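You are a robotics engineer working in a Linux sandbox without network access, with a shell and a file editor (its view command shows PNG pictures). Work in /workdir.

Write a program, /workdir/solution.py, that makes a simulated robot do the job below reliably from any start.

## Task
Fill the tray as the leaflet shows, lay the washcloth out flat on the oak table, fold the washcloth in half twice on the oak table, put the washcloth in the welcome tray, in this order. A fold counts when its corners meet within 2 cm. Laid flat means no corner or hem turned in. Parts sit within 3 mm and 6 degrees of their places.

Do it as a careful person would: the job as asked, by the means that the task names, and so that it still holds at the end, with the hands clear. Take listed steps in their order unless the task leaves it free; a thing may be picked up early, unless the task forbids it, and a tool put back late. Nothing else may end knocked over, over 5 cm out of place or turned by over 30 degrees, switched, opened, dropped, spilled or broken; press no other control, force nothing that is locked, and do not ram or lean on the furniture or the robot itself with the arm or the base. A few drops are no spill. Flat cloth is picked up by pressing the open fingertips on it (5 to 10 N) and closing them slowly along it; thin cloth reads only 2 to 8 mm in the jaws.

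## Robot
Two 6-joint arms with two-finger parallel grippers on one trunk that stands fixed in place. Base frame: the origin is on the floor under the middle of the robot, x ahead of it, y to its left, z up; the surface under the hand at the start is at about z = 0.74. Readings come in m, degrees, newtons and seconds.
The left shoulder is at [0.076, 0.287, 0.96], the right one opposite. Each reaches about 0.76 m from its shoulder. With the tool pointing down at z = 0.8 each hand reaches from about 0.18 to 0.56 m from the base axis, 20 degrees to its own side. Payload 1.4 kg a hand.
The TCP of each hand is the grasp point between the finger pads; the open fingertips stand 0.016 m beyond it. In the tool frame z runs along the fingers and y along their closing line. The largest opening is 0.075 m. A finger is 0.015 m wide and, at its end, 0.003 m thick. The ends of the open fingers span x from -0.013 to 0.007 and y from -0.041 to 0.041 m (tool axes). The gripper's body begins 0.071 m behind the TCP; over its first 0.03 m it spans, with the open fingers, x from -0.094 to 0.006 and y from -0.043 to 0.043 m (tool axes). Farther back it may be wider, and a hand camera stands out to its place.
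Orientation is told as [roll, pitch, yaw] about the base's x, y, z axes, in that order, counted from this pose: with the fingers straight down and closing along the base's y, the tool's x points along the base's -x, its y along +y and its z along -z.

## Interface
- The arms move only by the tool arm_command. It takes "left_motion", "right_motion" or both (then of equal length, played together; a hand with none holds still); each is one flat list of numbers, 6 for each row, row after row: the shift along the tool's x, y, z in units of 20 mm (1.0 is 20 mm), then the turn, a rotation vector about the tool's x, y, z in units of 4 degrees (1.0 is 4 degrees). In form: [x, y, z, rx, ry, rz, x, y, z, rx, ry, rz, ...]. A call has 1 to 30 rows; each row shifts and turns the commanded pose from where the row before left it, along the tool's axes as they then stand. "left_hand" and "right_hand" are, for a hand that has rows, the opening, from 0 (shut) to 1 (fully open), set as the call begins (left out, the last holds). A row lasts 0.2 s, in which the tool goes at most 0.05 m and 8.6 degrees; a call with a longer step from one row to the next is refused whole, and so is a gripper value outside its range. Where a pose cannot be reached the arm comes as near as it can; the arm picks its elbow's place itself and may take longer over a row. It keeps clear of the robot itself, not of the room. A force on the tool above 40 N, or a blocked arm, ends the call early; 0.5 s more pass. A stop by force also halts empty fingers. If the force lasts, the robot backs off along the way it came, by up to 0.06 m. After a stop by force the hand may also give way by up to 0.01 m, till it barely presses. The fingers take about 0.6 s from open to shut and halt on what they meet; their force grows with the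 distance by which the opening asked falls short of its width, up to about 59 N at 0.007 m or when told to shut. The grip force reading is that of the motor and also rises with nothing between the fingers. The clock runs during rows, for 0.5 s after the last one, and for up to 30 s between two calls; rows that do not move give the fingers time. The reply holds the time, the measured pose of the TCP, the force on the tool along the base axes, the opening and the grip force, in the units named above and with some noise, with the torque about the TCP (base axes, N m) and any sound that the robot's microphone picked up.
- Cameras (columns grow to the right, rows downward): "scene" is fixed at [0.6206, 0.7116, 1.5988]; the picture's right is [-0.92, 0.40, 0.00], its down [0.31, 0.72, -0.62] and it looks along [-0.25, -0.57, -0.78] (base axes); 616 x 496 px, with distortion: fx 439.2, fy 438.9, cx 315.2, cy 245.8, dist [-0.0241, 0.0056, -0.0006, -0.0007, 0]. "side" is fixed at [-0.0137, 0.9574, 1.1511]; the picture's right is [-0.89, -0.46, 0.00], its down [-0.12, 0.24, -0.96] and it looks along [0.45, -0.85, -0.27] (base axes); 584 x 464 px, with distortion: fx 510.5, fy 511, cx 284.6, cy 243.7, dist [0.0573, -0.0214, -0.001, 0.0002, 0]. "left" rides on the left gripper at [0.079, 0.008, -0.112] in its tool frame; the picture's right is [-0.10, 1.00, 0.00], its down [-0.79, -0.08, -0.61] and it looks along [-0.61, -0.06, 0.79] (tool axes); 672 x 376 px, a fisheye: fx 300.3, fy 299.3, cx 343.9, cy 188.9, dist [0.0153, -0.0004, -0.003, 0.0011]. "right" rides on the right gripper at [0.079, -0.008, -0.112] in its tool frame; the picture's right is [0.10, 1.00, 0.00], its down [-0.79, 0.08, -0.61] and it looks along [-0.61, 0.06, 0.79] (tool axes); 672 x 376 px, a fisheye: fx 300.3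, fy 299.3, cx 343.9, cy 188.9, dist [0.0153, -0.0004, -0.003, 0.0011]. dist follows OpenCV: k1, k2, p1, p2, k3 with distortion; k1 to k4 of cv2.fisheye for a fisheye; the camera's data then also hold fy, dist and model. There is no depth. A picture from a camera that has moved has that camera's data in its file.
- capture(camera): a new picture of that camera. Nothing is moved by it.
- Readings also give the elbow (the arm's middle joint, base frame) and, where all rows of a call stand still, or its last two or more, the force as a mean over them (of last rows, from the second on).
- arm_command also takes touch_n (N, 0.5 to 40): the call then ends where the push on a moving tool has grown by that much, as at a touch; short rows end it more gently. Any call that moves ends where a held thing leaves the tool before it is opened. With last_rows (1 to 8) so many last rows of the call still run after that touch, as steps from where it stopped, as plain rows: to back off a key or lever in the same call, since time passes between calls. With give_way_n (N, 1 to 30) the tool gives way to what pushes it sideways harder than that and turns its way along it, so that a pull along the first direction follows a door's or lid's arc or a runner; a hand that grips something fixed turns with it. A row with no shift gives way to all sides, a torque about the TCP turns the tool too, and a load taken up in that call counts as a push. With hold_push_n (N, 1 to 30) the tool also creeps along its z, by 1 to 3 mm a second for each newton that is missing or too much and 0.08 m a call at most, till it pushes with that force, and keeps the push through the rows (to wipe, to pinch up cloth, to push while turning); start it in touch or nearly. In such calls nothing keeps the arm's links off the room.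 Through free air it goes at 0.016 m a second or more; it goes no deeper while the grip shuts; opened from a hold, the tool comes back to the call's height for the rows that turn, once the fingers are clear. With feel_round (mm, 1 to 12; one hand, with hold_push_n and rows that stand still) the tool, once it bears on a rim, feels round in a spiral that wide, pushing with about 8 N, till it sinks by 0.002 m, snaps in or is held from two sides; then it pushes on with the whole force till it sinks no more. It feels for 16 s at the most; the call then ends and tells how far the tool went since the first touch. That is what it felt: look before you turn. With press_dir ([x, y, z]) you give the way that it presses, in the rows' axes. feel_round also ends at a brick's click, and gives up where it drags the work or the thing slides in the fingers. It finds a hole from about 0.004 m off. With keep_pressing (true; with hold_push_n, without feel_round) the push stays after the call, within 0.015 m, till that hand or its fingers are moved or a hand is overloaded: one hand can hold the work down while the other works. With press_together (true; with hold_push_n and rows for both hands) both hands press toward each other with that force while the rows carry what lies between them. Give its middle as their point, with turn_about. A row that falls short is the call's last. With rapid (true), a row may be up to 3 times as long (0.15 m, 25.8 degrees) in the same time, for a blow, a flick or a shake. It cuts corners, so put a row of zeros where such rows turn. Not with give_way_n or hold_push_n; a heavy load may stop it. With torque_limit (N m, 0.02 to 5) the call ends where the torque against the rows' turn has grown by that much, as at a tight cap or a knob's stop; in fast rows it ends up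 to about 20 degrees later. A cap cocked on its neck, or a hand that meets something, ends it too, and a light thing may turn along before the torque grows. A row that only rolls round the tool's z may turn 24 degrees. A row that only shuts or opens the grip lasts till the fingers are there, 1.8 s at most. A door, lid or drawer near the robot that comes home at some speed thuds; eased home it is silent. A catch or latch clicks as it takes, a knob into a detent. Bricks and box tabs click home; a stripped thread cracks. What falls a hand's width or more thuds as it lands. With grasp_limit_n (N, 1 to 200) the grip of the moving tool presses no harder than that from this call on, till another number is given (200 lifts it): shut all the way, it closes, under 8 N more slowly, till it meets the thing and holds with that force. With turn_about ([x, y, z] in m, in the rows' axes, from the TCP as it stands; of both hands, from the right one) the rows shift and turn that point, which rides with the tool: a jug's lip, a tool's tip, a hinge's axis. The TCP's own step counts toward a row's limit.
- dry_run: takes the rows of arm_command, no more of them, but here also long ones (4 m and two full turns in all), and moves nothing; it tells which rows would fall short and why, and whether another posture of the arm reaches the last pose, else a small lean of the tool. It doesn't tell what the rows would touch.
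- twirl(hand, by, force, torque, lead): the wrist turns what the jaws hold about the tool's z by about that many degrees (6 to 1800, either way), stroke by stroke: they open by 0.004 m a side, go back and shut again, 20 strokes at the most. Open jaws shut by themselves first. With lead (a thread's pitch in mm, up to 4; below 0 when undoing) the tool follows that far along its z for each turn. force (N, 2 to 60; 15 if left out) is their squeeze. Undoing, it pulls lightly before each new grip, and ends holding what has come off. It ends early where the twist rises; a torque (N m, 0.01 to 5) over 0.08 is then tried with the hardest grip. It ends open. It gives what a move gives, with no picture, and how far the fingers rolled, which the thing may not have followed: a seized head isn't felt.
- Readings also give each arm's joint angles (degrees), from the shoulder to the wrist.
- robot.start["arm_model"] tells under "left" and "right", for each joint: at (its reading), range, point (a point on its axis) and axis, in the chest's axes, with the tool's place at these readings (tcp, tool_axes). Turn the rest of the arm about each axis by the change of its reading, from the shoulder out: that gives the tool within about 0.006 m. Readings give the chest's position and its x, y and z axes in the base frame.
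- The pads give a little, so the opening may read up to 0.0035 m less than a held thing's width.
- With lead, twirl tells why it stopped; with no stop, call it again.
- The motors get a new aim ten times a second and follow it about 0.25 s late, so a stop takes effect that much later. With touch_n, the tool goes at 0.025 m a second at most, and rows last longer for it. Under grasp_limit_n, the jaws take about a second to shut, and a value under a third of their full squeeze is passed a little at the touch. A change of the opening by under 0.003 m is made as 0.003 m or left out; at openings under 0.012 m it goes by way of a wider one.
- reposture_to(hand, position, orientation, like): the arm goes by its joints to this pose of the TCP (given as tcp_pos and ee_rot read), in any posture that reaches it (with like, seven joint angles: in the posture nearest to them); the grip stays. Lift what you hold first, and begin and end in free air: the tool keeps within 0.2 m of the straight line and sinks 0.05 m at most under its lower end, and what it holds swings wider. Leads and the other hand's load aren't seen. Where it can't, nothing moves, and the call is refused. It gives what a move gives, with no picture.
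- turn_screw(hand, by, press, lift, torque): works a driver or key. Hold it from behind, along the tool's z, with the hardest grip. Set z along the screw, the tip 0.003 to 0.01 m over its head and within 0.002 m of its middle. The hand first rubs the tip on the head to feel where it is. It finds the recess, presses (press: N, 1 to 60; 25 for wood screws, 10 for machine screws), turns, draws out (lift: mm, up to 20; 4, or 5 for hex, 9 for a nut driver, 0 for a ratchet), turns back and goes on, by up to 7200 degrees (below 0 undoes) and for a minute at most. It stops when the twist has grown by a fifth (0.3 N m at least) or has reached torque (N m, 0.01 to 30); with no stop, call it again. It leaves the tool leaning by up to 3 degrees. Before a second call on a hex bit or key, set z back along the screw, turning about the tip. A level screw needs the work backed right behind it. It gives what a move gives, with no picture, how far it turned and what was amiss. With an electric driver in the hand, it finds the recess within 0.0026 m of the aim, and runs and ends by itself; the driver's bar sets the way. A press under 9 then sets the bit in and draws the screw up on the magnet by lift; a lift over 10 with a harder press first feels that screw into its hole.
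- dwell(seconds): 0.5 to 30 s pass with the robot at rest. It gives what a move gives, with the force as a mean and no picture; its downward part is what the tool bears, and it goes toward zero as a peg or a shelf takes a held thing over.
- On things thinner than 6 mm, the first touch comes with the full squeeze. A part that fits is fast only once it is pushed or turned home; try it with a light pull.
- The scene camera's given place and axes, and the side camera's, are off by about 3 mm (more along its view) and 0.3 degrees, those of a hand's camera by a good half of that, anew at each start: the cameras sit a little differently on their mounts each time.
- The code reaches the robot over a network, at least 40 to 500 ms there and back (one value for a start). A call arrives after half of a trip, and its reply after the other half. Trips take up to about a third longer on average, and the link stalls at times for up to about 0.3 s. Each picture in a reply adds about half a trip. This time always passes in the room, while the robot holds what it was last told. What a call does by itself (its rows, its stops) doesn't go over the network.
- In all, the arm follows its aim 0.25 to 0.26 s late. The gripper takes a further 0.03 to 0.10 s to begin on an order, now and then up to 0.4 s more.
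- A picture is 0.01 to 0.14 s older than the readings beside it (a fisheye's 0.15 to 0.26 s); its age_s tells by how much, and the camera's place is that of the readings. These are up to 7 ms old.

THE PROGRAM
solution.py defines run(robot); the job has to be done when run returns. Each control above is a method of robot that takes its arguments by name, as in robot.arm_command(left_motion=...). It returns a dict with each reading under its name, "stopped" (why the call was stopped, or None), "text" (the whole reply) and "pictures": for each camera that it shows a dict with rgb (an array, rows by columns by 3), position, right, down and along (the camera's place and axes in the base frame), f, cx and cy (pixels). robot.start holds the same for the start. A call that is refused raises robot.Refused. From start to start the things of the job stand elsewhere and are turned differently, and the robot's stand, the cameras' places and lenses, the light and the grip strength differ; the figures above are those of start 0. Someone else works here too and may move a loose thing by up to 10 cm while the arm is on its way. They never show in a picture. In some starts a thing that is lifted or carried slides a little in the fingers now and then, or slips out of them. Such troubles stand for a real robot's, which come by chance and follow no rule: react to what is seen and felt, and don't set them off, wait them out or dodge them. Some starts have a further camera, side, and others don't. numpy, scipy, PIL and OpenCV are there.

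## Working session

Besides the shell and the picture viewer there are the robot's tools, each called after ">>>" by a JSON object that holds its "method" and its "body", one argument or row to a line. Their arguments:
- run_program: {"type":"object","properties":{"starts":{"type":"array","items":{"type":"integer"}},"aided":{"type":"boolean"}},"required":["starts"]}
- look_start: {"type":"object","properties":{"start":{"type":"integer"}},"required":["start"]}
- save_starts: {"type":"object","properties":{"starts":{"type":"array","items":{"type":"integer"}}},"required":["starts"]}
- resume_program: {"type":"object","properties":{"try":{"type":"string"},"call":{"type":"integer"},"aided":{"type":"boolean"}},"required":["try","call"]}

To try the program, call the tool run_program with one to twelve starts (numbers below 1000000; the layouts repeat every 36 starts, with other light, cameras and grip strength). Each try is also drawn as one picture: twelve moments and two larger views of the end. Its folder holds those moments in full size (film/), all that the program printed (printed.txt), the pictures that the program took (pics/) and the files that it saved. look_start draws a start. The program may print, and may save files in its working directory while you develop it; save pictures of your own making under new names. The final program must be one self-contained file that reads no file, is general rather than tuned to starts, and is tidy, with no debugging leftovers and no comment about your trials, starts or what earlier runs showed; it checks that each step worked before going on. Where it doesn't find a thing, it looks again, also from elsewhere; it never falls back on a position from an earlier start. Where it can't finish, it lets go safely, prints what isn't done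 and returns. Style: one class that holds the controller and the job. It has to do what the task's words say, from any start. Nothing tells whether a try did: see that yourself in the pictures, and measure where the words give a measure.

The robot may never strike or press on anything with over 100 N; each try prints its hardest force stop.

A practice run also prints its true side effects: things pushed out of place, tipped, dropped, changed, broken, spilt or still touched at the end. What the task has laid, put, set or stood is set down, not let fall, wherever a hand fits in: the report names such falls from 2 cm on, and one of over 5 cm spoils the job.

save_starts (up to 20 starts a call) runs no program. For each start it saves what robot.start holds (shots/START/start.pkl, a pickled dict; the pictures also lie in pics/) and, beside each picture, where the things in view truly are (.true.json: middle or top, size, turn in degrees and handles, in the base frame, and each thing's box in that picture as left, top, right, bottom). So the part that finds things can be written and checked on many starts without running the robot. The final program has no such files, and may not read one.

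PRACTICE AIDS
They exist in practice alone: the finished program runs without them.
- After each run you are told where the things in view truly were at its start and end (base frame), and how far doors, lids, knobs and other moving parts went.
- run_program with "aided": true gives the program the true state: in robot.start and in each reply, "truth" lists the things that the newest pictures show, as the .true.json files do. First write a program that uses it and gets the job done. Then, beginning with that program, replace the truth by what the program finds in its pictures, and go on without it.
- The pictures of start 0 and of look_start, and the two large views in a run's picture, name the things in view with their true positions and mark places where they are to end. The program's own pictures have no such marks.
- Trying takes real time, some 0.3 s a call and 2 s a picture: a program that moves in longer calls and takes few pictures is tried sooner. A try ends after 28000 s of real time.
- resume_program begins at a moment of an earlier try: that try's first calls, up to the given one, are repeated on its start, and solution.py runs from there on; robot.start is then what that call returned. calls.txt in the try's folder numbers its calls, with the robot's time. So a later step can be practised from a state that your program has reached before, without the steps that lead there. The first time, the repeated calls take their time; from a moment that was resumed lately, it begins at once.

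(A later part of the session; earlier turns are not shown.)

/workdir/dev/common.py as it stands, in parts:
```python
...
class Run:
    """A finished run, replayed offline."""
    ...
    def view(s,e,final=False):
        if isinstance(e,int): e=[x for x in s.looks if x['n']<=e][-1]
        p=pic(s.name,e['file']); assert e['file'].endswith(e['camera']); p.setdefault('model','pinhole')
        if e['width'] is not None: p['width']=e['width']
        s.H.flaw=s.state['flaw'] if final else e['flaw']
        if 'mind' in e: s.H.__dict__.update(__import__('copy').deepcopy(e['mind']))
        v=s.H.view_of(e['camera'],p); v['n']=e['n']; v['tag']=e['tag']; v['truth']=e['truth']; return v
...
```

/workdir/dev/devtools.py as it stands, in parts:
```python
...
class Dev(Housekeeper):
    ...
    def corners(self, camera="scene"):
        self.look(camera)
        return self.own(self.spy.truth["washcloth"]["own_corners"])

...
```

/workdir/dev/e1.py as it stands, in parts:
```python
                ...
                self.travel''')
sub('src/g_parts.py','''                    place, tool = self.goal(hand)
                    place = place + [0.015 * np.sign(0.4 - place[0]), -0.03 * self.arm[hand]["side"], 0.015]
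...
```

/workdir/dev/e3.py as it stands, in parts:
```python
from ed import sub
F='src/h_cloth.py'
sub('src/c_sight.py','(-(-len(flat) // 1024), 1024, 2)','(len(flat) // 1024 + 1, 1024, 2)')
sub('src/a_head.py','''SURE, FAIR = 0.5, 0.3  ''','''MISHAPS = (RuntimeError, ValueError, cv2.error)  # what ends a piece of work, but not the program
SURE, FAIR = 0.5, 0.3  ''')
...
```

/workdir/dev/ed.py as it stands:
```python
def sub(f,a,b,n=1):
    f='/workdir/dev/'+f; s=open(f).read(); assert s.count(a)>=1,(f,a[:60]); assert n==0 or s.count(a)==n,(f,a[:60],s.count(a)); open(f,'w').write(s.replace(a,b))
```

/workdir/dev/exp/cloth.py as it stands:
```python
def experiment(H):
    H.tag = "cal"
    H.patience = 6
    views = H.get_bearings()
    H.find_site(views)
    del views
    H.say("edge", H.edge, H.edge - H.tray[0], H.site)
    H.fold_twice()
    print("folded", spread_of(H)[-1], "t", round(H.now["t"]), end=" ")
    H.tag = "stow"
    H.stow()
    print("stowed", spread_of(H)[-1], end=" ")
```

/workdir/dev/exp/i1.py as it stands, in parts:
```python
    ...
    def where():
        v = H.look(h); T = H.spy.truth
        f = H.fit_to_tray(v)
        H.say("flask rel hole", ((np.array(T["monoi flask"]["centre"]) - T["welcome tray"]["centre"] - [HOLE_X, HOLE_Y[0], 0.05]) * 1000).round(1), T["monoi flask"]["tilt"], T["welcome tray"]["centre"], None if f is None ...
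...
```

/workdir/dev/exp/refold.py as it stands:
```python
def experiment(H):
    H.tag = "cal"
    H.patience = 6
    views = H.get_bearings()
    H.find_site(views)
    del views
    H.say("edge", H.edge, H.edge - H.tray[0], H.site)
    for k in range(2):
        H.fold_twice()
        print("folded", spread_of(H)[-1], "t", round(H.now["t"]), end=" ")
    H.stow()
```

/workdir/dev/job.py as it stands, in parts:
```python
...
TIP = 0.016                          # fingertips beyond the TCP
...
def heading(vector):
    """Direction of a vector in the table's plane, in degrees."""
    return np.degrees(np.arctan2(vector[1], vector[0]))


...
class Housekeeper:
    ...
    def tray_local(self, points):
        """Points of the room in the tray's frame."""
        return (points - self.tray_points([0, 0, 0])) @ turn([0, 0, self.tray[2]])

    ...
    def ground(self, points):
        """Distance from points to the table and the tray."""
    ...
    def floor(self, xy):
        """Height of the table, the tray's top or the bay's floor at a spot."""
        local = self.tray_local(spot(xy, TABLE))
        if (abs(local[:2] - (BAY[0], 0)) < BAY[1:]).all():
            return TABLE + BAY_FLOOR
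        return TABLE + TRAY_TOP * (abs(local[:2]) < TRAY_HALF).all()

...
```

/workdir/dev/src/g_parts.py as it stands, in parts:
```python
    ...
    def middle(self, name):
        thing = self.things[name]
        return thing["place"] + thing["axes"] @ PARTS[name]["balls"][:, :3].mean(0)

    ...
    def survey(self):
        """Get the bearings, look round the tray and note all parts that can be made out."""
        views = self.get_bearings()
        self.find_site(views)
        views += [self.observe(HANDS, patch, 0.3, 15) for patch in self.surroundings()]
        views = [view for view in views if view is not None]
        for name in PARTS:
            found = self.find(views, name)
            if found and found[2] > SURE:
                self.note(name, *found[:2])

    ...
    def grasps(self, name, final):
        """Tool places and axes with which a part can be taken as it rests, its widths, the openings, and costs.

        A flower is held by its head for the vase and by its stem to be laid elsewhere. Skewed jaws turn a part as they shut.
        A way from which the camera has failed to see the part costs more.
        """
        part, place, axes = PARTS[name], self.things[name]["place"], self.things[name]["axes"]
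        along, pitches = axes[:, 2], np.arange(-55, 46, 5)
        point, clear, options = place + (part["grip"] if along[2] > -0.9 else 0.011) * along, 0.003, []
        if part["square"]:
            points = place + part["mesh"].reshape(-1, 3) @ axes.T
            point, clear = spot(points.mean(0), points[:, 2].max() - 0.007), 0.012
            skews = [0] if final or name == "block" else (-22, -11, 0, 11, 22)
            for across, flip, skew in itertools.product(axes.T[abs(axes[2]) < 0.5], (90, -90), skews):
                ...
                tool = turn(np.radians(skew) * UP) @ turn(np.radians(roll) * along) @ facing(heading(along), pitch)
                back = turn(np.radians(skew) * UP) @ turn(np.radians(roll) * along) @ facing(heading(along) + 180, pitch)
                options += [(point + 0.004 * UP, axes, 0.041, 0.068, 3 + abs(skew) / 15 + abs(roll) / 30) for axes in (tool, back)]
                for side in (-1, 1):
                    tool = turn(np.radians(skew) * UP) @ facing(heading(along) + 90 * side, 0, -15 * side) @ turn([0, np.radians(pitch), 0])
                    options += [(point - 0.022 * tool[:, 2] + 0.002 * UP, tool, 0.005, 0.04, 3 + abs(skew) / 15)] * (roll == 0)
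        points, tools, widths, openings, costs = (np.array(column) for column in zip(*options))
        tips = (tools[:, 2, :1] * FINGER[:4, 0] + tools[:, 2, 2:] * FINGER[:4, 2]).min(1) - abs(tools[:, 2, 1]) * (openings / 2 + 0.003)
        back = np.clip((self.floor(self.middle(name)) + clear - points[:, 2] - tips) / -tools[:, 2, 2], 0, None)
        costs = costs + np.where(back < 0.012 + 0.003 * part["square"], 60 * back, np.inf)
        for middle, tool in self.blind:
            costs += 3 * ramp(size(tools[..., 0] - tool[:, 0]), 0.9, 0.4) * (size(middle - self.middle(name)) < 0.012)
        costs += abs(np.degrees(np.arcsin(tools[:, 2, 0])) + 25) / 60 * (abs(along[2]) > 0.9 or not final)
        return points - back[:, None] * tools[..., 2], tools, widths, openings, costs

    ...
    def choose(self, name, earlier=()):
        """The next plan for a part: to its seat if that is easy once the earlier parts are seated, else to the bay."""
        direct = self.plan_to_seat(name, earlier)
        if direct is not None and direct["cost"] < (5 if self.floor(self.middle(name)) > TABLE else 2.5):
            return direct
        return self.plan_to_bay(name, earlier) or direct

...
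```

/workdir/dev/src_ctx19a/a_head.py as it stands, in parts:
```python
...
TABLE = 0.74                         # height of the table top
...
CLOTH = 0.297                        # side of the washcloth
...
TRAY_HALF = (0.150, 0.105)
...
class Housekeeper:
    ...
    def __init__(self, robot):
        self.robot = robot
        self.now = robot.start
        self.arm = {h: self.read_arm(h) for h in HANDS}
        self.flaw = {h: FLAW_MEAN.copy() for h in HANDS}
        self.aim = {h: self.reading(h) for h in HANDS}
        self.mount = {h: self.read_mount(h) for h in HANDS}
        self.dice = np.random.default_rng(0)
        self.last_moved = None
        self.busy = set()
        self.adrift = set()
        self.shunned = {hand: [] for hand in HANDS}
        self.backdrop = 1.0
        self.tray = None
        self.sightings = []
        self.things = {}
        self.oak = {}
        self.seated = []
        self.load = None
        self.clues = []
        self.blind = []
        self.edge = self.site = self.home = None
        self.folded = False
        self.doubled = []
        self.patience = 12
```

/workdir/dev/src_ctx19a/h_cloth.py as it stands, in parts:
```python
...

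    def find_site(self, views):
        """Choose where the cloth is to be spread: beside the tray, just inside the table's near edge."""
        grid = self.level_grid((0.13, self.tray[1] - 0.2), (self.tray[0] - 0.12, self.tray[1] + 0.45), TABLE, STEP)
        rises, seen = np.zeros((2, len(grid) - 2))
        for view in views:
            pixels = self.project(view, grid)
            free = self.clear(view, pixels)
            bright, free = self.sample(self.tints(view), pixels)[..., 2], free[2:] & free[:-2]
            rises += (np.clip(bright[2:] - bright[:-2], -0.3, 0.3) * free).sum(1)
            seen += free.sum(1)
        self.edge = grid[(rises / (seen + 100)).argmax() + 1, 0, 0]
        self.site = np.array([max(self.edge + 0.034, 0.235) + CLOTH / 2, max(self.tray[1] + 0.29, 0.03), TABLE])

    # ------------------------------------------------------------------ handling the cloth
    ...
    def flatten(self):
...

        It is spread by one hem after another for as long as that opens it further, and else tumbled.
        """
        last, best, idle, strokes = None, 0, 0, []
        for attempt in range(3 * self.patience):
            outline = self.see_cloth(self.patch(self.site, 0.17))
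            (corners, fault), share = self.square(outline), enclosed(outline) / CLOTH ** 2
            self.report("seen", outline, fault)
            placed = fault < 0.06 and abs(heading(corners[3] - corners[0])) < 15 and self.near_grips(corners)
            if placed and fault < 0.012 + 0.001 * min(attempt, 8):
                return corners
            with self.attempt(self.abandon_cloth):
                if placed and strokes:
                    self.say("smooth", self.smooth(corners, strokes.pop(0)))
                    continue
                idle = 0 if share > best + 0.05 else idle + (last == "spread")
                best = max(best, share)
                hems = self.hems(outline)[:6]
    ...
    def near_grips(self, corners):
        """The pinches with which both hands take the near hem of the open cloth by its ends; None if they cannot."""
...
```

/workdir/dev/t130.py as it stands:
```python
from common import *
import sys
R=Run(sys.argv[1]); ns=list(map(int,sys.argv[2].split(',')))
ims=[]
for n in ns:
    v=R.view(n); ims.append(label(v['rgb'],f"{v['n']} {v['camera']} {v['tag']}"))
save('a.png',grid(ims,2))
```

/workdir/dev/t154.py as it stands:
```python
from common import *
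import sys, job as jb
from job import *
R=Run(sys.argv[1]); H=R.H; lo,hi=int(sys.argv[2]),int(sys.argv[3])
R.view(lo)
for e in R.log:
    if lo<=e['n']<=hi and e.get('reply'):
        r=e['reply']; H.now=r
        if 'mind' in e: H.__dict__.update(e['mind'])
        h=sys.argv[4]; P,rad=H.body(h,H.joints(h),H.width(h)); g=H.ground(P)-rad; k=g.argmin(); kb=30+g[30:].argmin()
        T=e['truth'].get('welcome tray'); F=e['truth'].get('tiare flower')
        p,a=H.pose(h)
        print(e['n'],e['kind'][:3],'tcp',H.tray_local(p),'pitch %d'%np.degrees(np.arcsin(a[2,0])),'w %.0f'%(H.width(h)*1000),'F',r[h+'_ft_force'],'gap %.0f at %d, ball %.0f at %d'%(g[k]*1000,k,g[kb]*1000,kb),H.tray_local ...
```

```bash
cd /workdir/dev; sed -i "s/r=e\['reply'\]; H.now=r/r={**H.now,**e['reply']}; H.now=r/" t154.py; python3 t154.py 075_start387 158 186 left | tail -11;  python3 t154.py 075_start387 158 165 right; python3 t130.py 075_start387 161,163,177,179,182,186
```

```text
176 arm tcp [-0.108  0.135  0.128] pitch -24 w 61 F [2.7, -2.7, 1.0] gap 91 at 1, ball 153 at 43 [-0.238  0.165  0.2  ] [0.43, -0.175] ([0.391, -0.049, 0.751], 75)
177 cap tcp [-0.108  0.135  0.128] pitch -24 w 61 F [2.7, -2.7, 1.0] gap 91 at 1, ball 153 at 43 [-0.238  0.165  0.2  ] [0.43, -0.175] ([0.391, -0.049, 0.751], 75)
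178 arm tcp [-0.086  0.134  0.067] pitch -25 w 61 F [-0.7, 0.4, -0.2] gap 31 at 15, ball 92 at 43 [-0.216  0.163  0.139] [0.43, -0.175] ([0.391, -0.049, 0.751], 75)
179 cap tcp [-0.086  0.134  0.067] pitch -25 w 61 F [-0.7, 0.4, -0.2] gap 31 at 15, ball 92 at 43 [-0.216  0.163  0.139] [0.43, -0.175] ([0.391, -0.049, 0.751], 75)
180 arm tcp [-0.073  0.131  0.037] pitch -25 w 61 F [-2.9, 3.4, 5.8] gap 1 at 15, ball 62 at 43 [-0.203  0.163  0.109] [0.43, -0.175] ([0.391, -0.049, 0.751], 75)
181 arm tcp [-0.071  0.126  0.028] pitch -25 w 46 F [-1.1, -1.0, 1.3] gap -3 at 15, ball 53 at 43 [-0.201  0.158  0.1  ] [0.43, -0.172] ([0.39, -0.054, 0.752], 75)
182 cap tcp [-0.071  0.126  0.028] pitch -25 w 46 F [-1.1, -1.0, 1.3] gap -3 at 15, ball 53 at 43 [-0.201  0.158  0.1  ] [0.43, -0.172] ([0.39, -0.054, 0.752], 75)
183 arm tcp [-0.074  0.136  0.047] pitch -24 w 46 F [1.8, -2.0, -3.7] gap 10 at 16, ball 73 at 43 [-0.203  0.164  0.12 ] [0.424, -0.163] ([0.387, -0.044, 0.768], 74)
184 arm tcp [-0.073  0.134  0.17 ] pitch -24 w 23 F [-0.6, 0.9, -1.4] gap 134 at 16, ball 197 at 43 [-0.203  0.163  0.244] [0.395, -0.158] ([0.29, 0.023, 0.751], 75)
185 arm tcp [-0.091 -0.023  0.175] pitch -31 w 0 F [3.1, -4.8, -0.2] gap 140 at 1, ball 187 at 43 [-0.136  0.11   0.234] [0.395, -0.158] ([0.275, -0.025, 0.751], 75)
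186 cap tcp [-0.091 -0.023  0.175] pitch -31 w 0 F [3.1, -4.8, -0.2] gap 140 at 1, ball 187 at 43 [-0.136  0.11   0.234] [0.395, -0.158] ([0.275, -0.025, 0.751], 75)
158 cap tcp [-0.162 -0.284  0.241] pitch -2 w 75 F [0.7, -0.8, 0.0] gap 202 at 1, ball 288 at 38 [-0.153 -0.255  0.33 ] [0.43, -0.175] ([0.365, -0.03, 0.751], 75)
159 arm tcp [-0.18  -0.334  0.279] pitch -12 w 61 F [0.8, 0.0, 0.0] gap 241 at 0, ball 326 at 36 [-0.204 -0.346  0.368] None ([0.365, -0.03, 0.751], 75)
160 arm tcp [-0.126  0.184  0.121] pitch 24 w 61 F [-0.8, -3.7, 0.4] gap 84 at 0, ball 128 at 31 [-0.211  0.248  0.17 ] [0.43, -0.175] ([0.365, -0.03, 0.751], 75)
161 cap tcp [-0.126  0.184  0.121] pitch 24 w 61 F [-0.8, -3.7, 0.4] gap 84 at 0, ball 128 at 31 [-0.211  0.248  0.17 ] [0.43, -0.175] ([0.365, -0.03, 0.751], 75)
162 arm tcp [-0.106  0.173  0.063] pitch 29 w 61 F [0.7, 1.8, 1.0] gap 36 at 2, ball 76 at 35 [-0.187  0.201  0.118] [0.43, -0.175] ([0.391, -0.049, 0.751], 75)
163 cap tcp [-0.106  0.173  0.063] pitch 29 w 61 F [0.7, 1.8, 1.0] gap 36 at 2, ball 76 at 35 [-0.187  0.201  0.118] [0.43, -0.175] ([0.391, -0.049, 0.751], 75)
164 arm tcp [-0.107  0.168  0.117] pitch 29 w 61 F [0.8, 2.0, -1.4] gap 81 at 0, ball 114 at 31 [-0.196  0.233  0.156] [0.43, -0.175] ([0.391, -0.049, 0.751], 75)
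165 arm tcp [-0.18  -0.335  0.277] pitch -12 w 61 F [1.3, -1.0, -0.8] gap 239 at 0, ball 324 at 36 [-0.203 -0.347  0.366] None ([0.391, -0.049, 0.751], 75)
```

View /workdir/v/a.png

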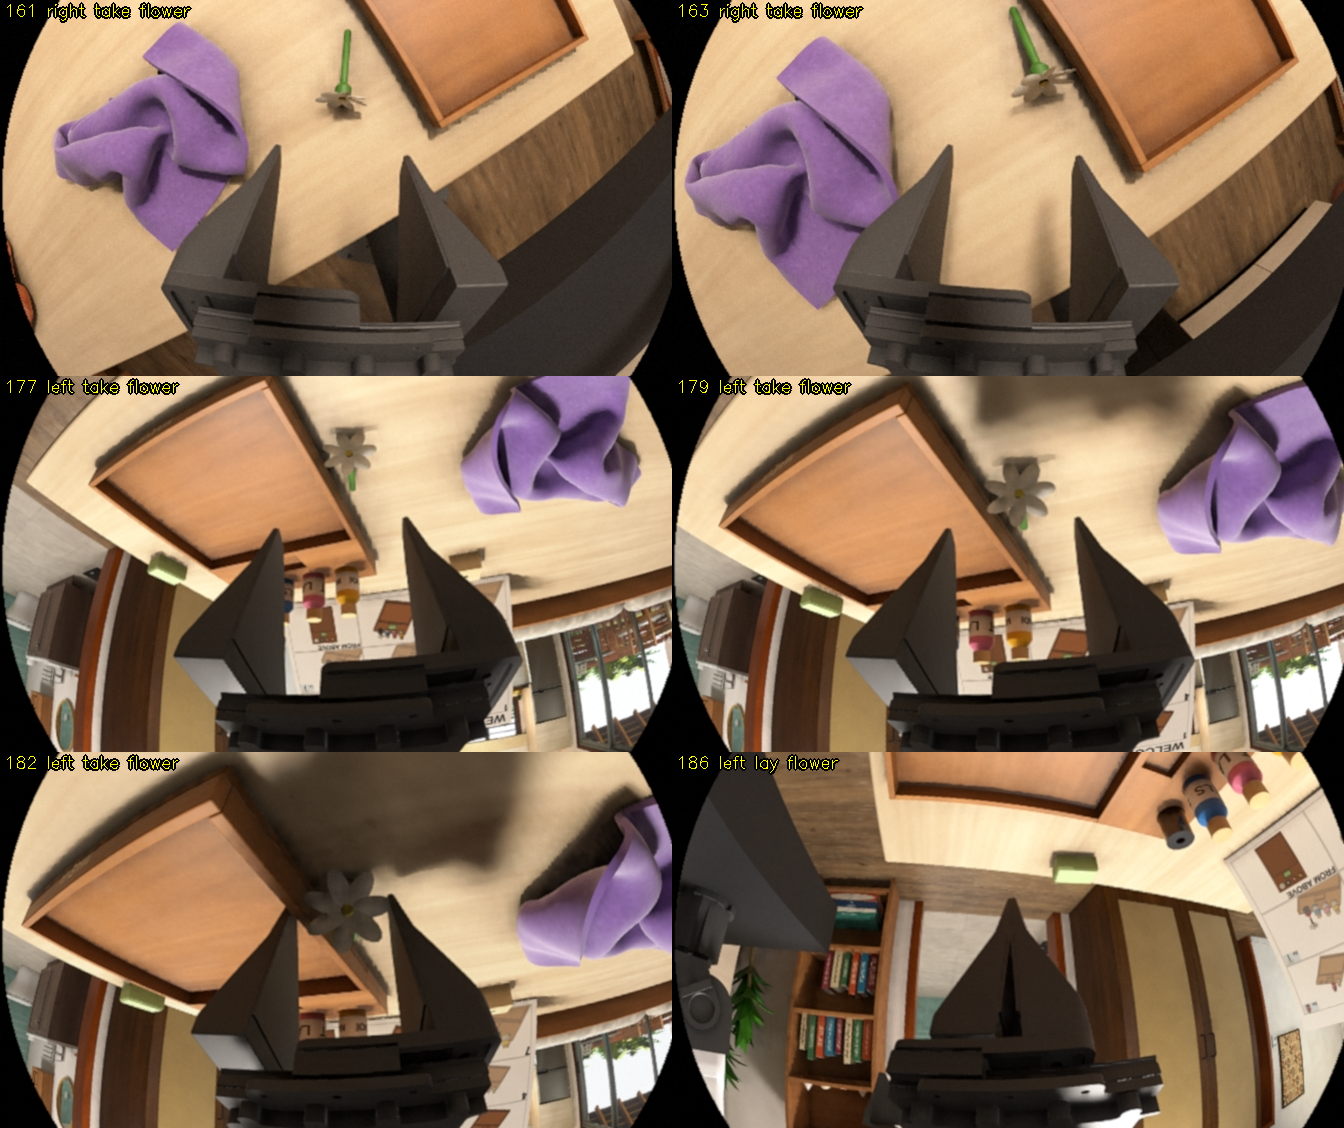

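```bash
cd /workdir/dev; python3 - <<'E'
from ed import sub
sub('src/g_parts.py','''        back = np.clip((self.floor(self.middle(name)) + clear - points[:, 2] - tips) / -tools[:, 2, 2], 0, None)
        costs = costs + np.where(back < 0.012 + 0.003 * part["square"], 60 * back, np.inf)
''','''        floor = self.floor(self.middle(name))
        back = np.clip((floor + clear - points[:, 2] - tips) / -tools[:, 2, 2], 0, None)
        costs = costs + np.where(back < 0.012 + 0.003 * part["square"], 60 * back, np.inf)
        points = points - back[:, None] * tools[..., 2]
        sweep = points + TIP * tools[..., 2] + np.linspace(-0.5, 0.5, 21)[:, None, None] * openings[:, None] * tools[..., 1]
        sweep[..., 2] = np.maximum(sweep[..., 2] - 0.003, floor + 0.002)
        costs[self.ground(sweep).min(0) < 0] = np.inf
''')
sub('src/g_parts.py','''        return points - back[:, None] * tools[..., 2], tools, widths, openings, costs''','''        return points, tools, widths, openings, costs''')
sub('src/g_parts.py','''        A way from which the camera has failed to see the part costs more.
''','''        The tray's rim must not lie between them, and a way from which the camera has failed to see the part costs more.
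''')
E
python3 build.py >/dev/null; grep -n "def floor" -A8 src/*.py; cat > t155.py <<'E'
from common import *
import job as jb, sys, time
from job import *
for run,n in (('075_start387',177),('065_start21',188),('065_start23',172),('073_start369',174),('073_start373',503),('075_start396',165),('075_start413',172)):
    R=Run(run); H=R.H; v=R.view(n); name='flower'; t=time.time()
    p=H.choose(name)
    print(run,v['n'],H.tray_local(H.middle(name)),'%d'%heading(H.things[name]['axes'][:,2]), p and (p['final'],p['hand'],round(p['cost'],2),p['width'],p['opening']),round(time.time()-t,1))
E
python3 t155.py
```

```text
src/f_find.py:166:    def floor(self, xy):
src/f_find.py-167-        """Height of the table, the tray's top or the bay's floor at a spot."""
src/f_find.py-168-        local = self.tray_local(spot(xy, TABLE))
src/f_find.py-169-        if (abs(local[:2] - (BAY[0], 0)) < BAY[1:]).all():
src/f_find.py-170-            return TABLE + BAY_FLOOR
src/f_find.py-171-        return TABLE + TRAY_TOP * (abs(local[:2]) < TRAY_HALF).all()
src/f_find.py-172-
src/f_find.py-173-    @staticmethod
src/f_find.py-174-    def attitudes(name, fallen):
075_start387 177 [-0.038  0.123  0.012] 167 (False, 'left', np.float64(2.8), np.float64(0.005), np.float64(0.023)) 4.7
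065_start21 184 [-0.098 -0.053  0.016] -73 (True, 'right', np.float64(1.17), np.float64(0.041), np.float64(0.061)) 0.0
065_start23 172 [-0.089 -0.042  0.016] -96 (True, 'right', np.float64(1.36), np.float64(0.041), np.float64(0.061)) 0.0
073_start369 171 [-0.092 -0.042  0.016] -88 (True, 'right', np.float64(1.3), np.float64(0.041), np.float64(0.061)) 0.0
073_start373 502 [-0.091 -0.048  0.016] -85 (True, 'right', np.float64(1.26), np.float64(0.041), np.float64(0.061)) 0.0
075_start396 165 [-0.054 -0.04   0.016] -77 (True, 'right', np.float64(1.44), np.float64(0.041), np.float64(0.061)) 0.0
075_start413 172 [-0.096 -0.041  0.016] -70 (True, 'right', np.float64(1.22), np.float64(0.041), np.float64(0.061)) 0.0
```

```bash
cd /workdir/dev; python3 t154.py 075_start396 165 172 right; python3 t154.py 073_start369 175 181 right
```

```text
165 cap tcp [-0.119 -0.273  0.242] pitch 3 w 75 F [-0.3, 0.0, 0.6] gap 202 at 1, ball 284 at 32 [-0.038 -0.246  0.326] [0.38, -0.175] ([0.327, -0.217, 0.757], 75)
166 arm tcp [-0.043 -0.091  0.066] pitch 34 w 61 F [0.7, 0.2, 0.7] gap 31 at 16, ball 72 at 32 [ 0.005 -0.197  0.096] [0.38, -0.175] ([0.327, -0.217, 0.757], 75)
167 cap tcp [-0.043 -0.091  0.066] pitch 34 w 61 F [0.7, 0.2, 0.7] gap 31 at 16, ball 72 at 32 [ 0.005 -0.197  0.096] [0.38, -0.175] ([0.327, -0.217, 0.757], 75)
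168 arm tcp [-0.045 -0.073  0.033] pitch 35 w 61 F [1.9, -4.0, 4.2] gap 8 at 8, ball 38 at 34 [-0.028 -0.159  0.08 ] [0.38, -0.174] ([0.327, -0.216, 0.757], 75)
169 arm tcp [-0.047 -0.067  0.032] pitch 36 w 61 F [0.7, -4.2, 8.7] gap 6 at 7, ball 36 at 35 [-0.006 -0.149  0.078] [0.382, -0.17] ([0.326, -0.21, 0.757], 75)
170 arm tcp [-0.052 -0.065  0.032] pitch 37 w 39 F [0.1, -3.2, 6.9] gap 5 at 7, ball 33 at 35 [-0.01  -0.148  0.075] [0.382, -0.169] ([0.323, -0.208, 0.757], 75)
171 cap tcp [-0.052 -0.065  0.032] pitch 37 w 39 F [0.1, -3.2, 6.9] gap 5 at 7, ball 33 at 35 [-0.01  -0.148  0.075] [0.382, -0.169] ([0.323, -0.208, 0.757], 75)
172 arm tcp [-0.051 -0.064  0.053] pitch 35 w 39 F [-0.9, 0.3, -0.9] gap 24 at 18, ball 46 at 32 [-0.003 -0.171  0.081] [0.382, -0.169] ([0.325, -0.207, 0.776], 74)
175 cap tcp [-0.093  0.052  0.272] pitch -1 w 75 F [0.2, 0.2, 0.4] gap 234 at 1, ball 319 at 38 [-0.084  0.079  0.361] [0.38, -0.225] ([0.288, -0.269, 0.757], 75)
176 arm tcp [-0.09  -0.101  0.063] pitch 44 w 61 F [-0.2, -0.4, -1.1] gap 27 at 18, ball 53 at 30 [-0.109 -0.219  0.073] [0.38, -0.225] ([0.288, -0.269, 0.757], 75)
177 cap tcp [-0.09  -0.101  0.063] pitch 44 w 61 F [-0.2, -0.4, -1.1] gap 27 at 18, ball 53 at 30 [-0.109 -0.219  0.073] [0.38, -0.225] ([0.288, -0.269, 0.757], 75)
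178 arm tcp [-0.09  -0.077  0.035] pitch 45 w 61 F [0.2, -5.1, 5.0] gap 8 at 7, ball 23 at 32 [-0.06  -0.192  0.043] [0.381, -0.222] ([0.288, -0.264, 0.757], 75)
179 arm tcp [-0.089 -0.073  0.035] pitch 47 w 61 F [-3.2, -4.7, 10.7] gap 4 at 7, ball 19 at 32 [-0.061 -0.189  0.039] [0.384, -0.22] ([0.29, -0.259, 0.757], 75)
180 arm tcp [-0.087 -0.071  0.035] pitch 48 w 40 F [-0.7, -3.6, 8.6] gap 3 at 7, ball 18 at 32 [-0.06  -0.188  0.038] [0.384, -0.219] ([0.29, -0.258, 0.757], 75)
181 cap tcp [-0.087 -0.071  0.035] pitch 48 w 40 F [-0.7, -3.6, 8.6] gap 3 at 7, ball 18 at 32 [-0.06  -0.188  0.038] [0.384, -0.219] ([0.29, -0.258, 0.757], 75)
```

```bash
cd /workdir/dev; cat t143.py; grep -n "" ../runs/075_start408/notes.txt | cut -c1-150 | grep -B14 -A6 "out of reach" | head -50
```

```text
from common import *
import job as jb
from job import *
for run,n in (('075_start387',460),('075_start408',438),('075_start386',407)):
    R=Run(run); H=R.H; R.view(n); H.edge=R.state['edge']
    e=[e for e in R.log if e.get('report') and e['n']<=n+1][-1]; outline=e['outline']
    middle, ahead, left, _, length = H.box(outline)
    along = (outline - middle) @ left
    ends = [sum(outline[(abs(along - side * (length - 0.035)) < 0.02) & (way * (outline - middle) @ ahead > 0)].mean(0) / 2 for way in (1, -1)) for side in (1, -1)]
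    left = unit(ends[0] - ends[1]); hand, ahead = "left", np.cross(left, UP)
    line = spot(middle + ((ends[0] - middle) @ ahead + 0.03) * ahead, TABLE + 0.004)
    point=line - (length - 0.019) * left
    print(run,'tray',H.tray,'point',point,heading(left),{k:t['place'][:2] for k,t in H.things.items() if k in('block','yellow flask')})
    for hand in HANDS:
      for skew in (-10,0,10):
        pitch=np.arange(-45,41,5); tools=facing(heading(left)-90+skew+0*pitch,pitch); places=spot(point,TABLE+.004)-TIP*tools[...,2]
        q=H.joints_for(hand,places,tools); 
        print(hand,skew,'cost ',H.strain(hand,places,tools,np.full(len(pitch),.042),()).round(1))
        if skew==0 and hand=='left':
            print('   slack',H.slack(hand,q).round()); print('   room',(H.room(hand,q,.042,['arm'],True)*1000).round())
            pts,rad=H.body(hand,q,.042); g=H.gap(pts)-rad; print('   gap',(g.min(1)*1000).round(),g.argmin(1)); g=np.where((rad==0)&(H.ground(pts)>0),1,H.ground(pts))-rad; print('   ground',(g.min(1)*1000).round(),g.argmin(1))
117:[379 t=646] seen 0.007801 open 1 area 0.974 [[536, 304, 4], [540, 7, 3], [244, 1, 3], [240, 298, 4]]
118:[387 t=667] pinched [3.0, 4.7]
119:[388 t=667] pinched open 0.96 area  [[521, 307, 4], [529, 9, 3], [261, 1, 17], [250, 296, 22]]
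120:[393 t=672] bottom layer left [0, 9]
121:[394 t=672] bottom layer right [-1, 2]
122:[395 t=672] short open 0.53 area  [[508, 305, 4], [513, 7, 3], [465, 18, 31], [460, 311, 35]]
123:[397 t=674] over open 0.52 area  [[511, 304, 4], [509, 10, 3], [484, 18, 10], [482, 311, 23]]
124:[406 t=696] fold1 [149.9982 304.0035] 1 open 0.52 area 0.4884 [[512, 304, 3], [503, 6, 3], [511, 17, 20], [511, 311, 12]]
125:[412 t=707] pinched [3.5]
126:[412 t=707] TROUBLE the fingers have not caught enough of the washcloth
127:[422 t=720] fold2 [147.2265 304.7778] 1 open 0.51 area 0.4844 [[516, 292, 3], [500, 1, 3], [512, 8, 8], [514, 298, 12]]
128:[428 t=729] pinched [4.5]
129:[428 t=729] TROUBLE the fingers have not caught enough of the washcloth
130:[438 t=743] fold2 [145.9965 303.3383] 1 open 0.5 area 0.4803 [[520, 284, 3], [499, -11, 3], [512, -3, 6], [517, 288, 13]]
131:[438 t=743] TROUBLE the washcloth's end is out of reach
132:[448 t=762] fold2 [146.2737 295.1744] 1 open 0.5 area 0.47 [[520, 284, 3], [499, -11, 3], [512, -3, 6], [517, 288, 13]]
133:[454 t=776] seen inf open 0.5 area 0.4853 [[520, 284, 3], [499, -11, 3], [512, -3, 6], [517, 288, 13]]
134:[454 t=776] hems 1.7/0.6 2.8/5.8 3.5/4.9 5.1/99.0 5.9/2.0 5.9/6.2
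135:[454 t=776] tumble [0.4786 0.2517 0.744 ]
136:[460 t=794] pinched [3.2]
137:[469 t=812] seen inf open 0.36 area 0.369 [[388, 222, 3], [384, 97, 3], [426, 131, 12], [462, 349, 3]]
```

```bash
cd /workdir/dev; grep -n "site *=" exp/*.py src/*.py devtools.py | head; python3 - <<'E'
from ed import sub
sub('src/h_cloth.py','''    def find_site(self, views):
        """Choose where the cloth is to be spread: beside the tray, just inside the table's near edge."""
''','''    def find_edge(self, views):
        """Find the table's near edge, where the brightness rises most."""
''')
sub('src/h_cloth.py','''        self.site = np.array([max(self.edge + 0.034, 0.235) + CLOTH / 2, max(self.tray[1] + 0.29, 0.03), TABLE])
''','''
    @property
    def site(self):
        """Where the cloth is to be spread: beside the tray, just inside the table's near edge."""
        return np.array([max(self.edge + 0.034, 0.235) + CLOTH / 2, max(self.tray[1] + 0.29, 0.03), TABLE])
''')
sub('src/g_parts.py','self.find_site(views)','self.find_edge(views)')
sub('src/a_head.py','self.edge = self.site = self.home = None','self.edge = self.home = None')
sub('src/h_cloth.py','''            placed = fault < 0.06 and abs(heading(corners[3] - corners[0])) < 15 and self.near_grips(corners)
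''','''            placed = (fault < 0.06 and abs(heading(corners[3] - corners[0])) < 15
                      and self.tray_local(corners)[:, 1].min() > TRAY_HALF[1] + 0.01 and self.near_grips(corners))
''')
E
grep -n "find_site" -r exp devtools.py src; python3 build.py > /dev/null; python3 t138.py 075,073 2>&1 | tail -30 | cut -c1-200
```

```text
src/a_head.py:174:        self.edge = self.site = self.home = None
src/h_cloth.py:134:        self.site = np.array([max(self.edge + 0.034, 0.235) + CLOTH / 2, max(self.tray[1] + 0.29, 0.03), TABLE])
exp/cloth.py:5:    H.find_site(views)
exp/refold.py:5:    H.find_site(views)
fold1: depthL depthR length | missL missR (x) | y
142:-5 143:-5 143:+2 143:-7 143:+3 143:+2 143:-2 143:-1 144:+1 144:-6 144:-4 144:-1 144:-5 144:-2 145:-10 145:-7 145:-1 145:-2 145:+6 145:+0 146:+1 146:-3 146:+1 146:+6 146:-1 146:+1 146:-5 146:-8 147
fold2: depthL depthR length | NL | NR | FR | spread
073 364   148  152  150    2    2    4    2   -3   -4    9
075 382   153  150  154    5    8    8    6    6   -1   10
075 396   150  151  155    5    9    1    9   -2    1   10
075 410   146  146  152   -4    9   -2   10   -8    3   10
073 392   146  148  150   -3    6    3    6   -6    1   10
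075 408   152  154  156   -9    3    1    4    0   -2   11
075 415   149  147  155    1    5    3    4   -9    1   12
073 367   144  148  151   -2    6   -1    2   -3   -7   13
075 384   146  145  156    0    8   -7   13   -7    0   15
073 380   149  152  149   -6    8   -4    2  -15   -4   15
075 413   152  152  152    5    6    8   -4   -2   -8   16
073 373   148  150  156   -1    7   -6   15   -2   -0   16
073 375   156  149  155    3   -2  -11    6   -6   -9   16
075 412   152  154  158   -4    8   -6   15   -2    4   16
075 386   148  148  157   -1    6   -7   10    1   -5   17
073 366   148  149  157   -5    7   -1   10   -0   -7   17
073 361   149  153  153    3    3   -9   18    0    2   20
073 365   151  150  155   -7    4    0   -3    5  -13   21
075 387   155  151  152   -0    5   10   -0    9  -16   23
073 369   152  147  149   23    1   24   -4    4   -7   25
075 384   148  149  161    1   10  -10   24  -11    9   26
[149.6 149.7 153.9   0.3   5.6  -0.1   6.9  -2.3  -2.9  15.7] [2.9 2.5 3.2 6.4 3.  8.  7.2 5.7 5.9 4.9]
```

```bash
cd /workdir/dev; sed -i 's/H.find_site(views)/H.find_edge(views)/' exp/cloth.py exp/refold.py; cat build.py; grep -nE "self\.(say|report|spy|true_offset|cloth_views)" src/*.py | cut -c1-130; cat exp/all.py; sed -n 120,200p devtools.py
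```

```text
import glob,sys
src=''.join(open(f).read() for f in sorted(glob.glob('/workdir/dev/src/*.py')))
open('/workdir/dev/job.py','w').write(src)
if len(sys.argv)>1:
    if sys.argv[1]!='final': src+='\n\n'+open('/workdir/dev/devtools.py').read()+'\n\n'+open('/workdir/dev/exp/lib.py').read()+'\n\n'+open('/workdir/dev/exp/'+sys.argv[1]+'.py').read()
    open('/workdir/solution.py','w').write(src)
    compile(src,'solution.py','exec')
src/b_arm.py:134:            self.say("TROUBLE", trouble)
src/g_parts.py:453:            self.say("   miss", miss * 1000)
src/g_parts.py:469:        self.say("   crept", (self.pose(hand)[0][2] - level) * 1000, stopped, self.true_offset(self.load["name"
src/g_parts.py:472:            self.say("   felt", (self.pose(hand)[0][2] - level) * 1000, stopped is not None, self.true_offset(s
src/g_parts.py:507:            self.say("insert", name, attempt, "at", miss * 1000, np.degrees(np.arccos(abs(axes[2, 2]))), match)
src/g_parts.py:518:        self.say("left", self.pose(hand)[0][2] - bottom)
src/g_parts.py:541:        self.say("inspect", name, found[2], (found[0] - place) * 1000, np.degrees(np.arccos(found[1][2, 2])))
src/g_parts.py:613:        self.say("rake", name, hand, best["cost"], path[1][0], path[-1][0] - path[1][0])
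src/g_parts.py:639:                self.say("plan", name, plan["final"], plan["hand"], plan["cost"], "pitch", np.degrees(np.arcsin
src/h_cloth.py:33:                self.cloth_views = views
src/h_cloth.py:93:        self.say("tip again", tip is not known, (tip["point"] - known["point"]) * 1000)
src/h_cloth.py:228:                self.say("press more", lacking)
src/h_cloth.py:240:        self.say("pinched", [round(self.width(hand) * 1000, 1) for hand in grips])
src/h_cloth.py:325:        self.say("taut", gap)
src/h_cloth.py:377:            self.say("uncover", name, gaps.min())
src/h_cloth.py:382:            self.say("uncover", name, shift)
src/h_cloth.py:400:            self.say("tumble", point)
src/h_cloth.py:413:            self.report("seen", outline, fault)
src/h_cloth.py:420:                    self.say("smooth", self.smooth(corners, strokes.pop(0)))
src/h_cloth.py:428:                self.say("hems", " ".join(f"{c:.1f}/{p['cost'] if p else 99:.1f}" for c, p in plans))
src/h_cloth.py:433:                    self.say("nudge", shift)
src/h_cloth.py:437:                    self.say("spread", plan["way"], *[np.r_[g["tip"]["point"][:2] * 1000, g["yaw"], g["end"]].r
src/h_cloth.py:472:        self.report("pinched")
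src/h_cloth.py:487:            self.spy.log[-1].update(found=found)
src/h_cloth.py:497:            self.say("bottom layer", hand, [b and round(b * 1000) for b in beyond])
src/h_cloth.py:501:        self.report("short")
src/h_cloth.py:503:        self.report("over")
src/h_cloth.py:526:        self.report("pinched")
src/h_cloth.py:535:        self.say("left hem", beyond, self.lag(hand) * 1000)
src/h_cloth.py:538:        self.report("over")
src/h_cloth.py:560:            self.report(f"fold{done + 1}", outline, np.array(self.box(outline)[3:]) * 2000, count)
src/h_cloth.py:597:        self.report("pinched", None, hand, np.degrees(np.arcsin(grip["tool"][2, 0])), x, y)
src/h_cloth.py:599:        self.report("in", None, np.degrees(twist(self.pose(hand)[1] @ poses(grip)[-1][1].T)).round())
src/h_cloth.py:609:            self.report("stowed" if attempt else "before", outline, np.array(self.box(outline)[3:]) * 2000, bey
src/i_job.py:22:            self.say("block", (block["place"] - places[size(places - block["place"]).argmin()]) * 1000, np.degrees
def experiment(H):
    H.patience = 8
    H.work()

    def sink(self, hand, depth):
        before = self.true_offset(self.load["name"]) if self.load and self.tag[:4] == "seat" else None
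        super().sink(hand, depth)
        if before is not None: self.say("   true", before, "->", self.true_offset(self.load["name"]))

    def search(self, name):
        self.tag = "search " + name
        self.say("search", name)
        return super().search(name)

    def track(self, view, name, *a):
        was = self.things[name]["place"]
        ok = super().track(view, name, *a)
        t = view_truth(self, name)
        self.say("  track", name, ok, ((self.things[name]["place"] - was) * 1000).round(1), "err", None if t is None else ((self.things[name]["place"] + self.things[name]["axes"][:, 2] * HALF.get(name, 0.039) - t) * 1000).round(1))
        return ok

    def check_load(self, *views):
        was = dict(self.load)
        ok = super().check_load(*views)
        self.say("  load", len(views), ((self.load["place"] - was["place"]) * 1000).round(1), np.degrees(twist(self.load["axes"] @ was["axes"].T)).round(1), "w", self.width(was["hand"]) * 1000, "" if ok else "POOR")
        return ok

    def play(self, tracks, grip=None, **options):
        mind, first = self.mind(), len(self.spy.log)
        result = super().play(tracks, grip, **options)
        self.spy.log[first].update(mind=mind)
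        self.spy.log[-1].update(tag=self.tag, aim=dict(self.aim), pose={h: self.pose(h) for h in HANDS})
        return result

    def own(self, p):
        t, tray = self.frames
        return self.tray_points((np.array(p, float) - spot(t["centre"], TABLE)) @ turn([0, 0, np.radians(t["yaw"] + 90)]), tray)

    def get_bearings(self):
        views = super().get_bearings()
        self.frames = self.spy.truth["welcome tray"], self.tray.copy()
        return views

    def corners(self, camera="scene"):
        self.look(camera)
        return self.own(self.spy.truth["washcloth"]["own_corners"])

    def report(self, what, outline=None, *more):
        C = self.corners()
        if outline is not None:
            self.spy.log[-1].update(outline=outline, cloth_views=[v["n"] for v in self.cloth_views])
        self.spy.log[-1].update(report=what, corners=C)
        self.say(what, *more, "open", self.spy.truth["washcloth"]["lies_open"], "area", "" if outline is None else enclosed(outline) / CLOTH ** 2,
                 ((C - [0, 0, TABLE]) * 1000).round().astype(int).tolist())

    def state(self, hand, what=""):
        p, R = self.pose(hand)
        self.say(what, hand, "pos", p, "aim-read", (self.aim[hand][0] - self.reading(hand)[0]) * 1000, "F", np.array(self.now[hand + "_ft_force"]),
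                 "w", self.width(hand) * 1000, "gf", self.now[hand + "_grip_force"], self.now["stopped"])

    def dump(self):
        state = {k: v for k, v in self.__dict__.items() if k not in ("robot", "spy", "notes", "now")}
        pickle.dump(dict(log=self.spy.log, state=state, start={k: v for k, v in self.spy.start.items()}), open("log.pkl", "wb"))
        print("cpu", round(time.process_time()), "MB", __import__("resource").getrusage(0).ru_maxrss // 1024, "t", self.now["t"], "calls", self.spy.calls)

    def restore(self, run, call):
        old = pickle.load(open(f"/workdir/runs/{run}/log.pkl", "rb"))
        self.spy.start = old["start"]
        self.spy.truth = {}
        for key in ("arm", "mount", "flaw", "tray", "sightings", "first_truth", "oak", "backdrop", "frames"):
            if key in old["state"]:
                setattr(self, key, old["state"][key])
        self.__dict__.update([e for e in old["log"] if e["n"] <= call + 1 and "mind" in e][-1]["mind"] if "oak" in old["state"] else {})
        self.aim = dict([e for e in old["log"] if e["n"] <= call and "aim" in e][-1]["aim"])
        self.spy.log = [dict(e, kind="old " + e["kind"]) for e in old["log"] if e["n"] <= call]


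def run(robot):
    if RESUME:
        first, now = pickle.load(open(f"/workdir/runs/{RESUME[0]}/log.pkl", "rb"))["start"], robot.start

        class Shim:
            start = first
```

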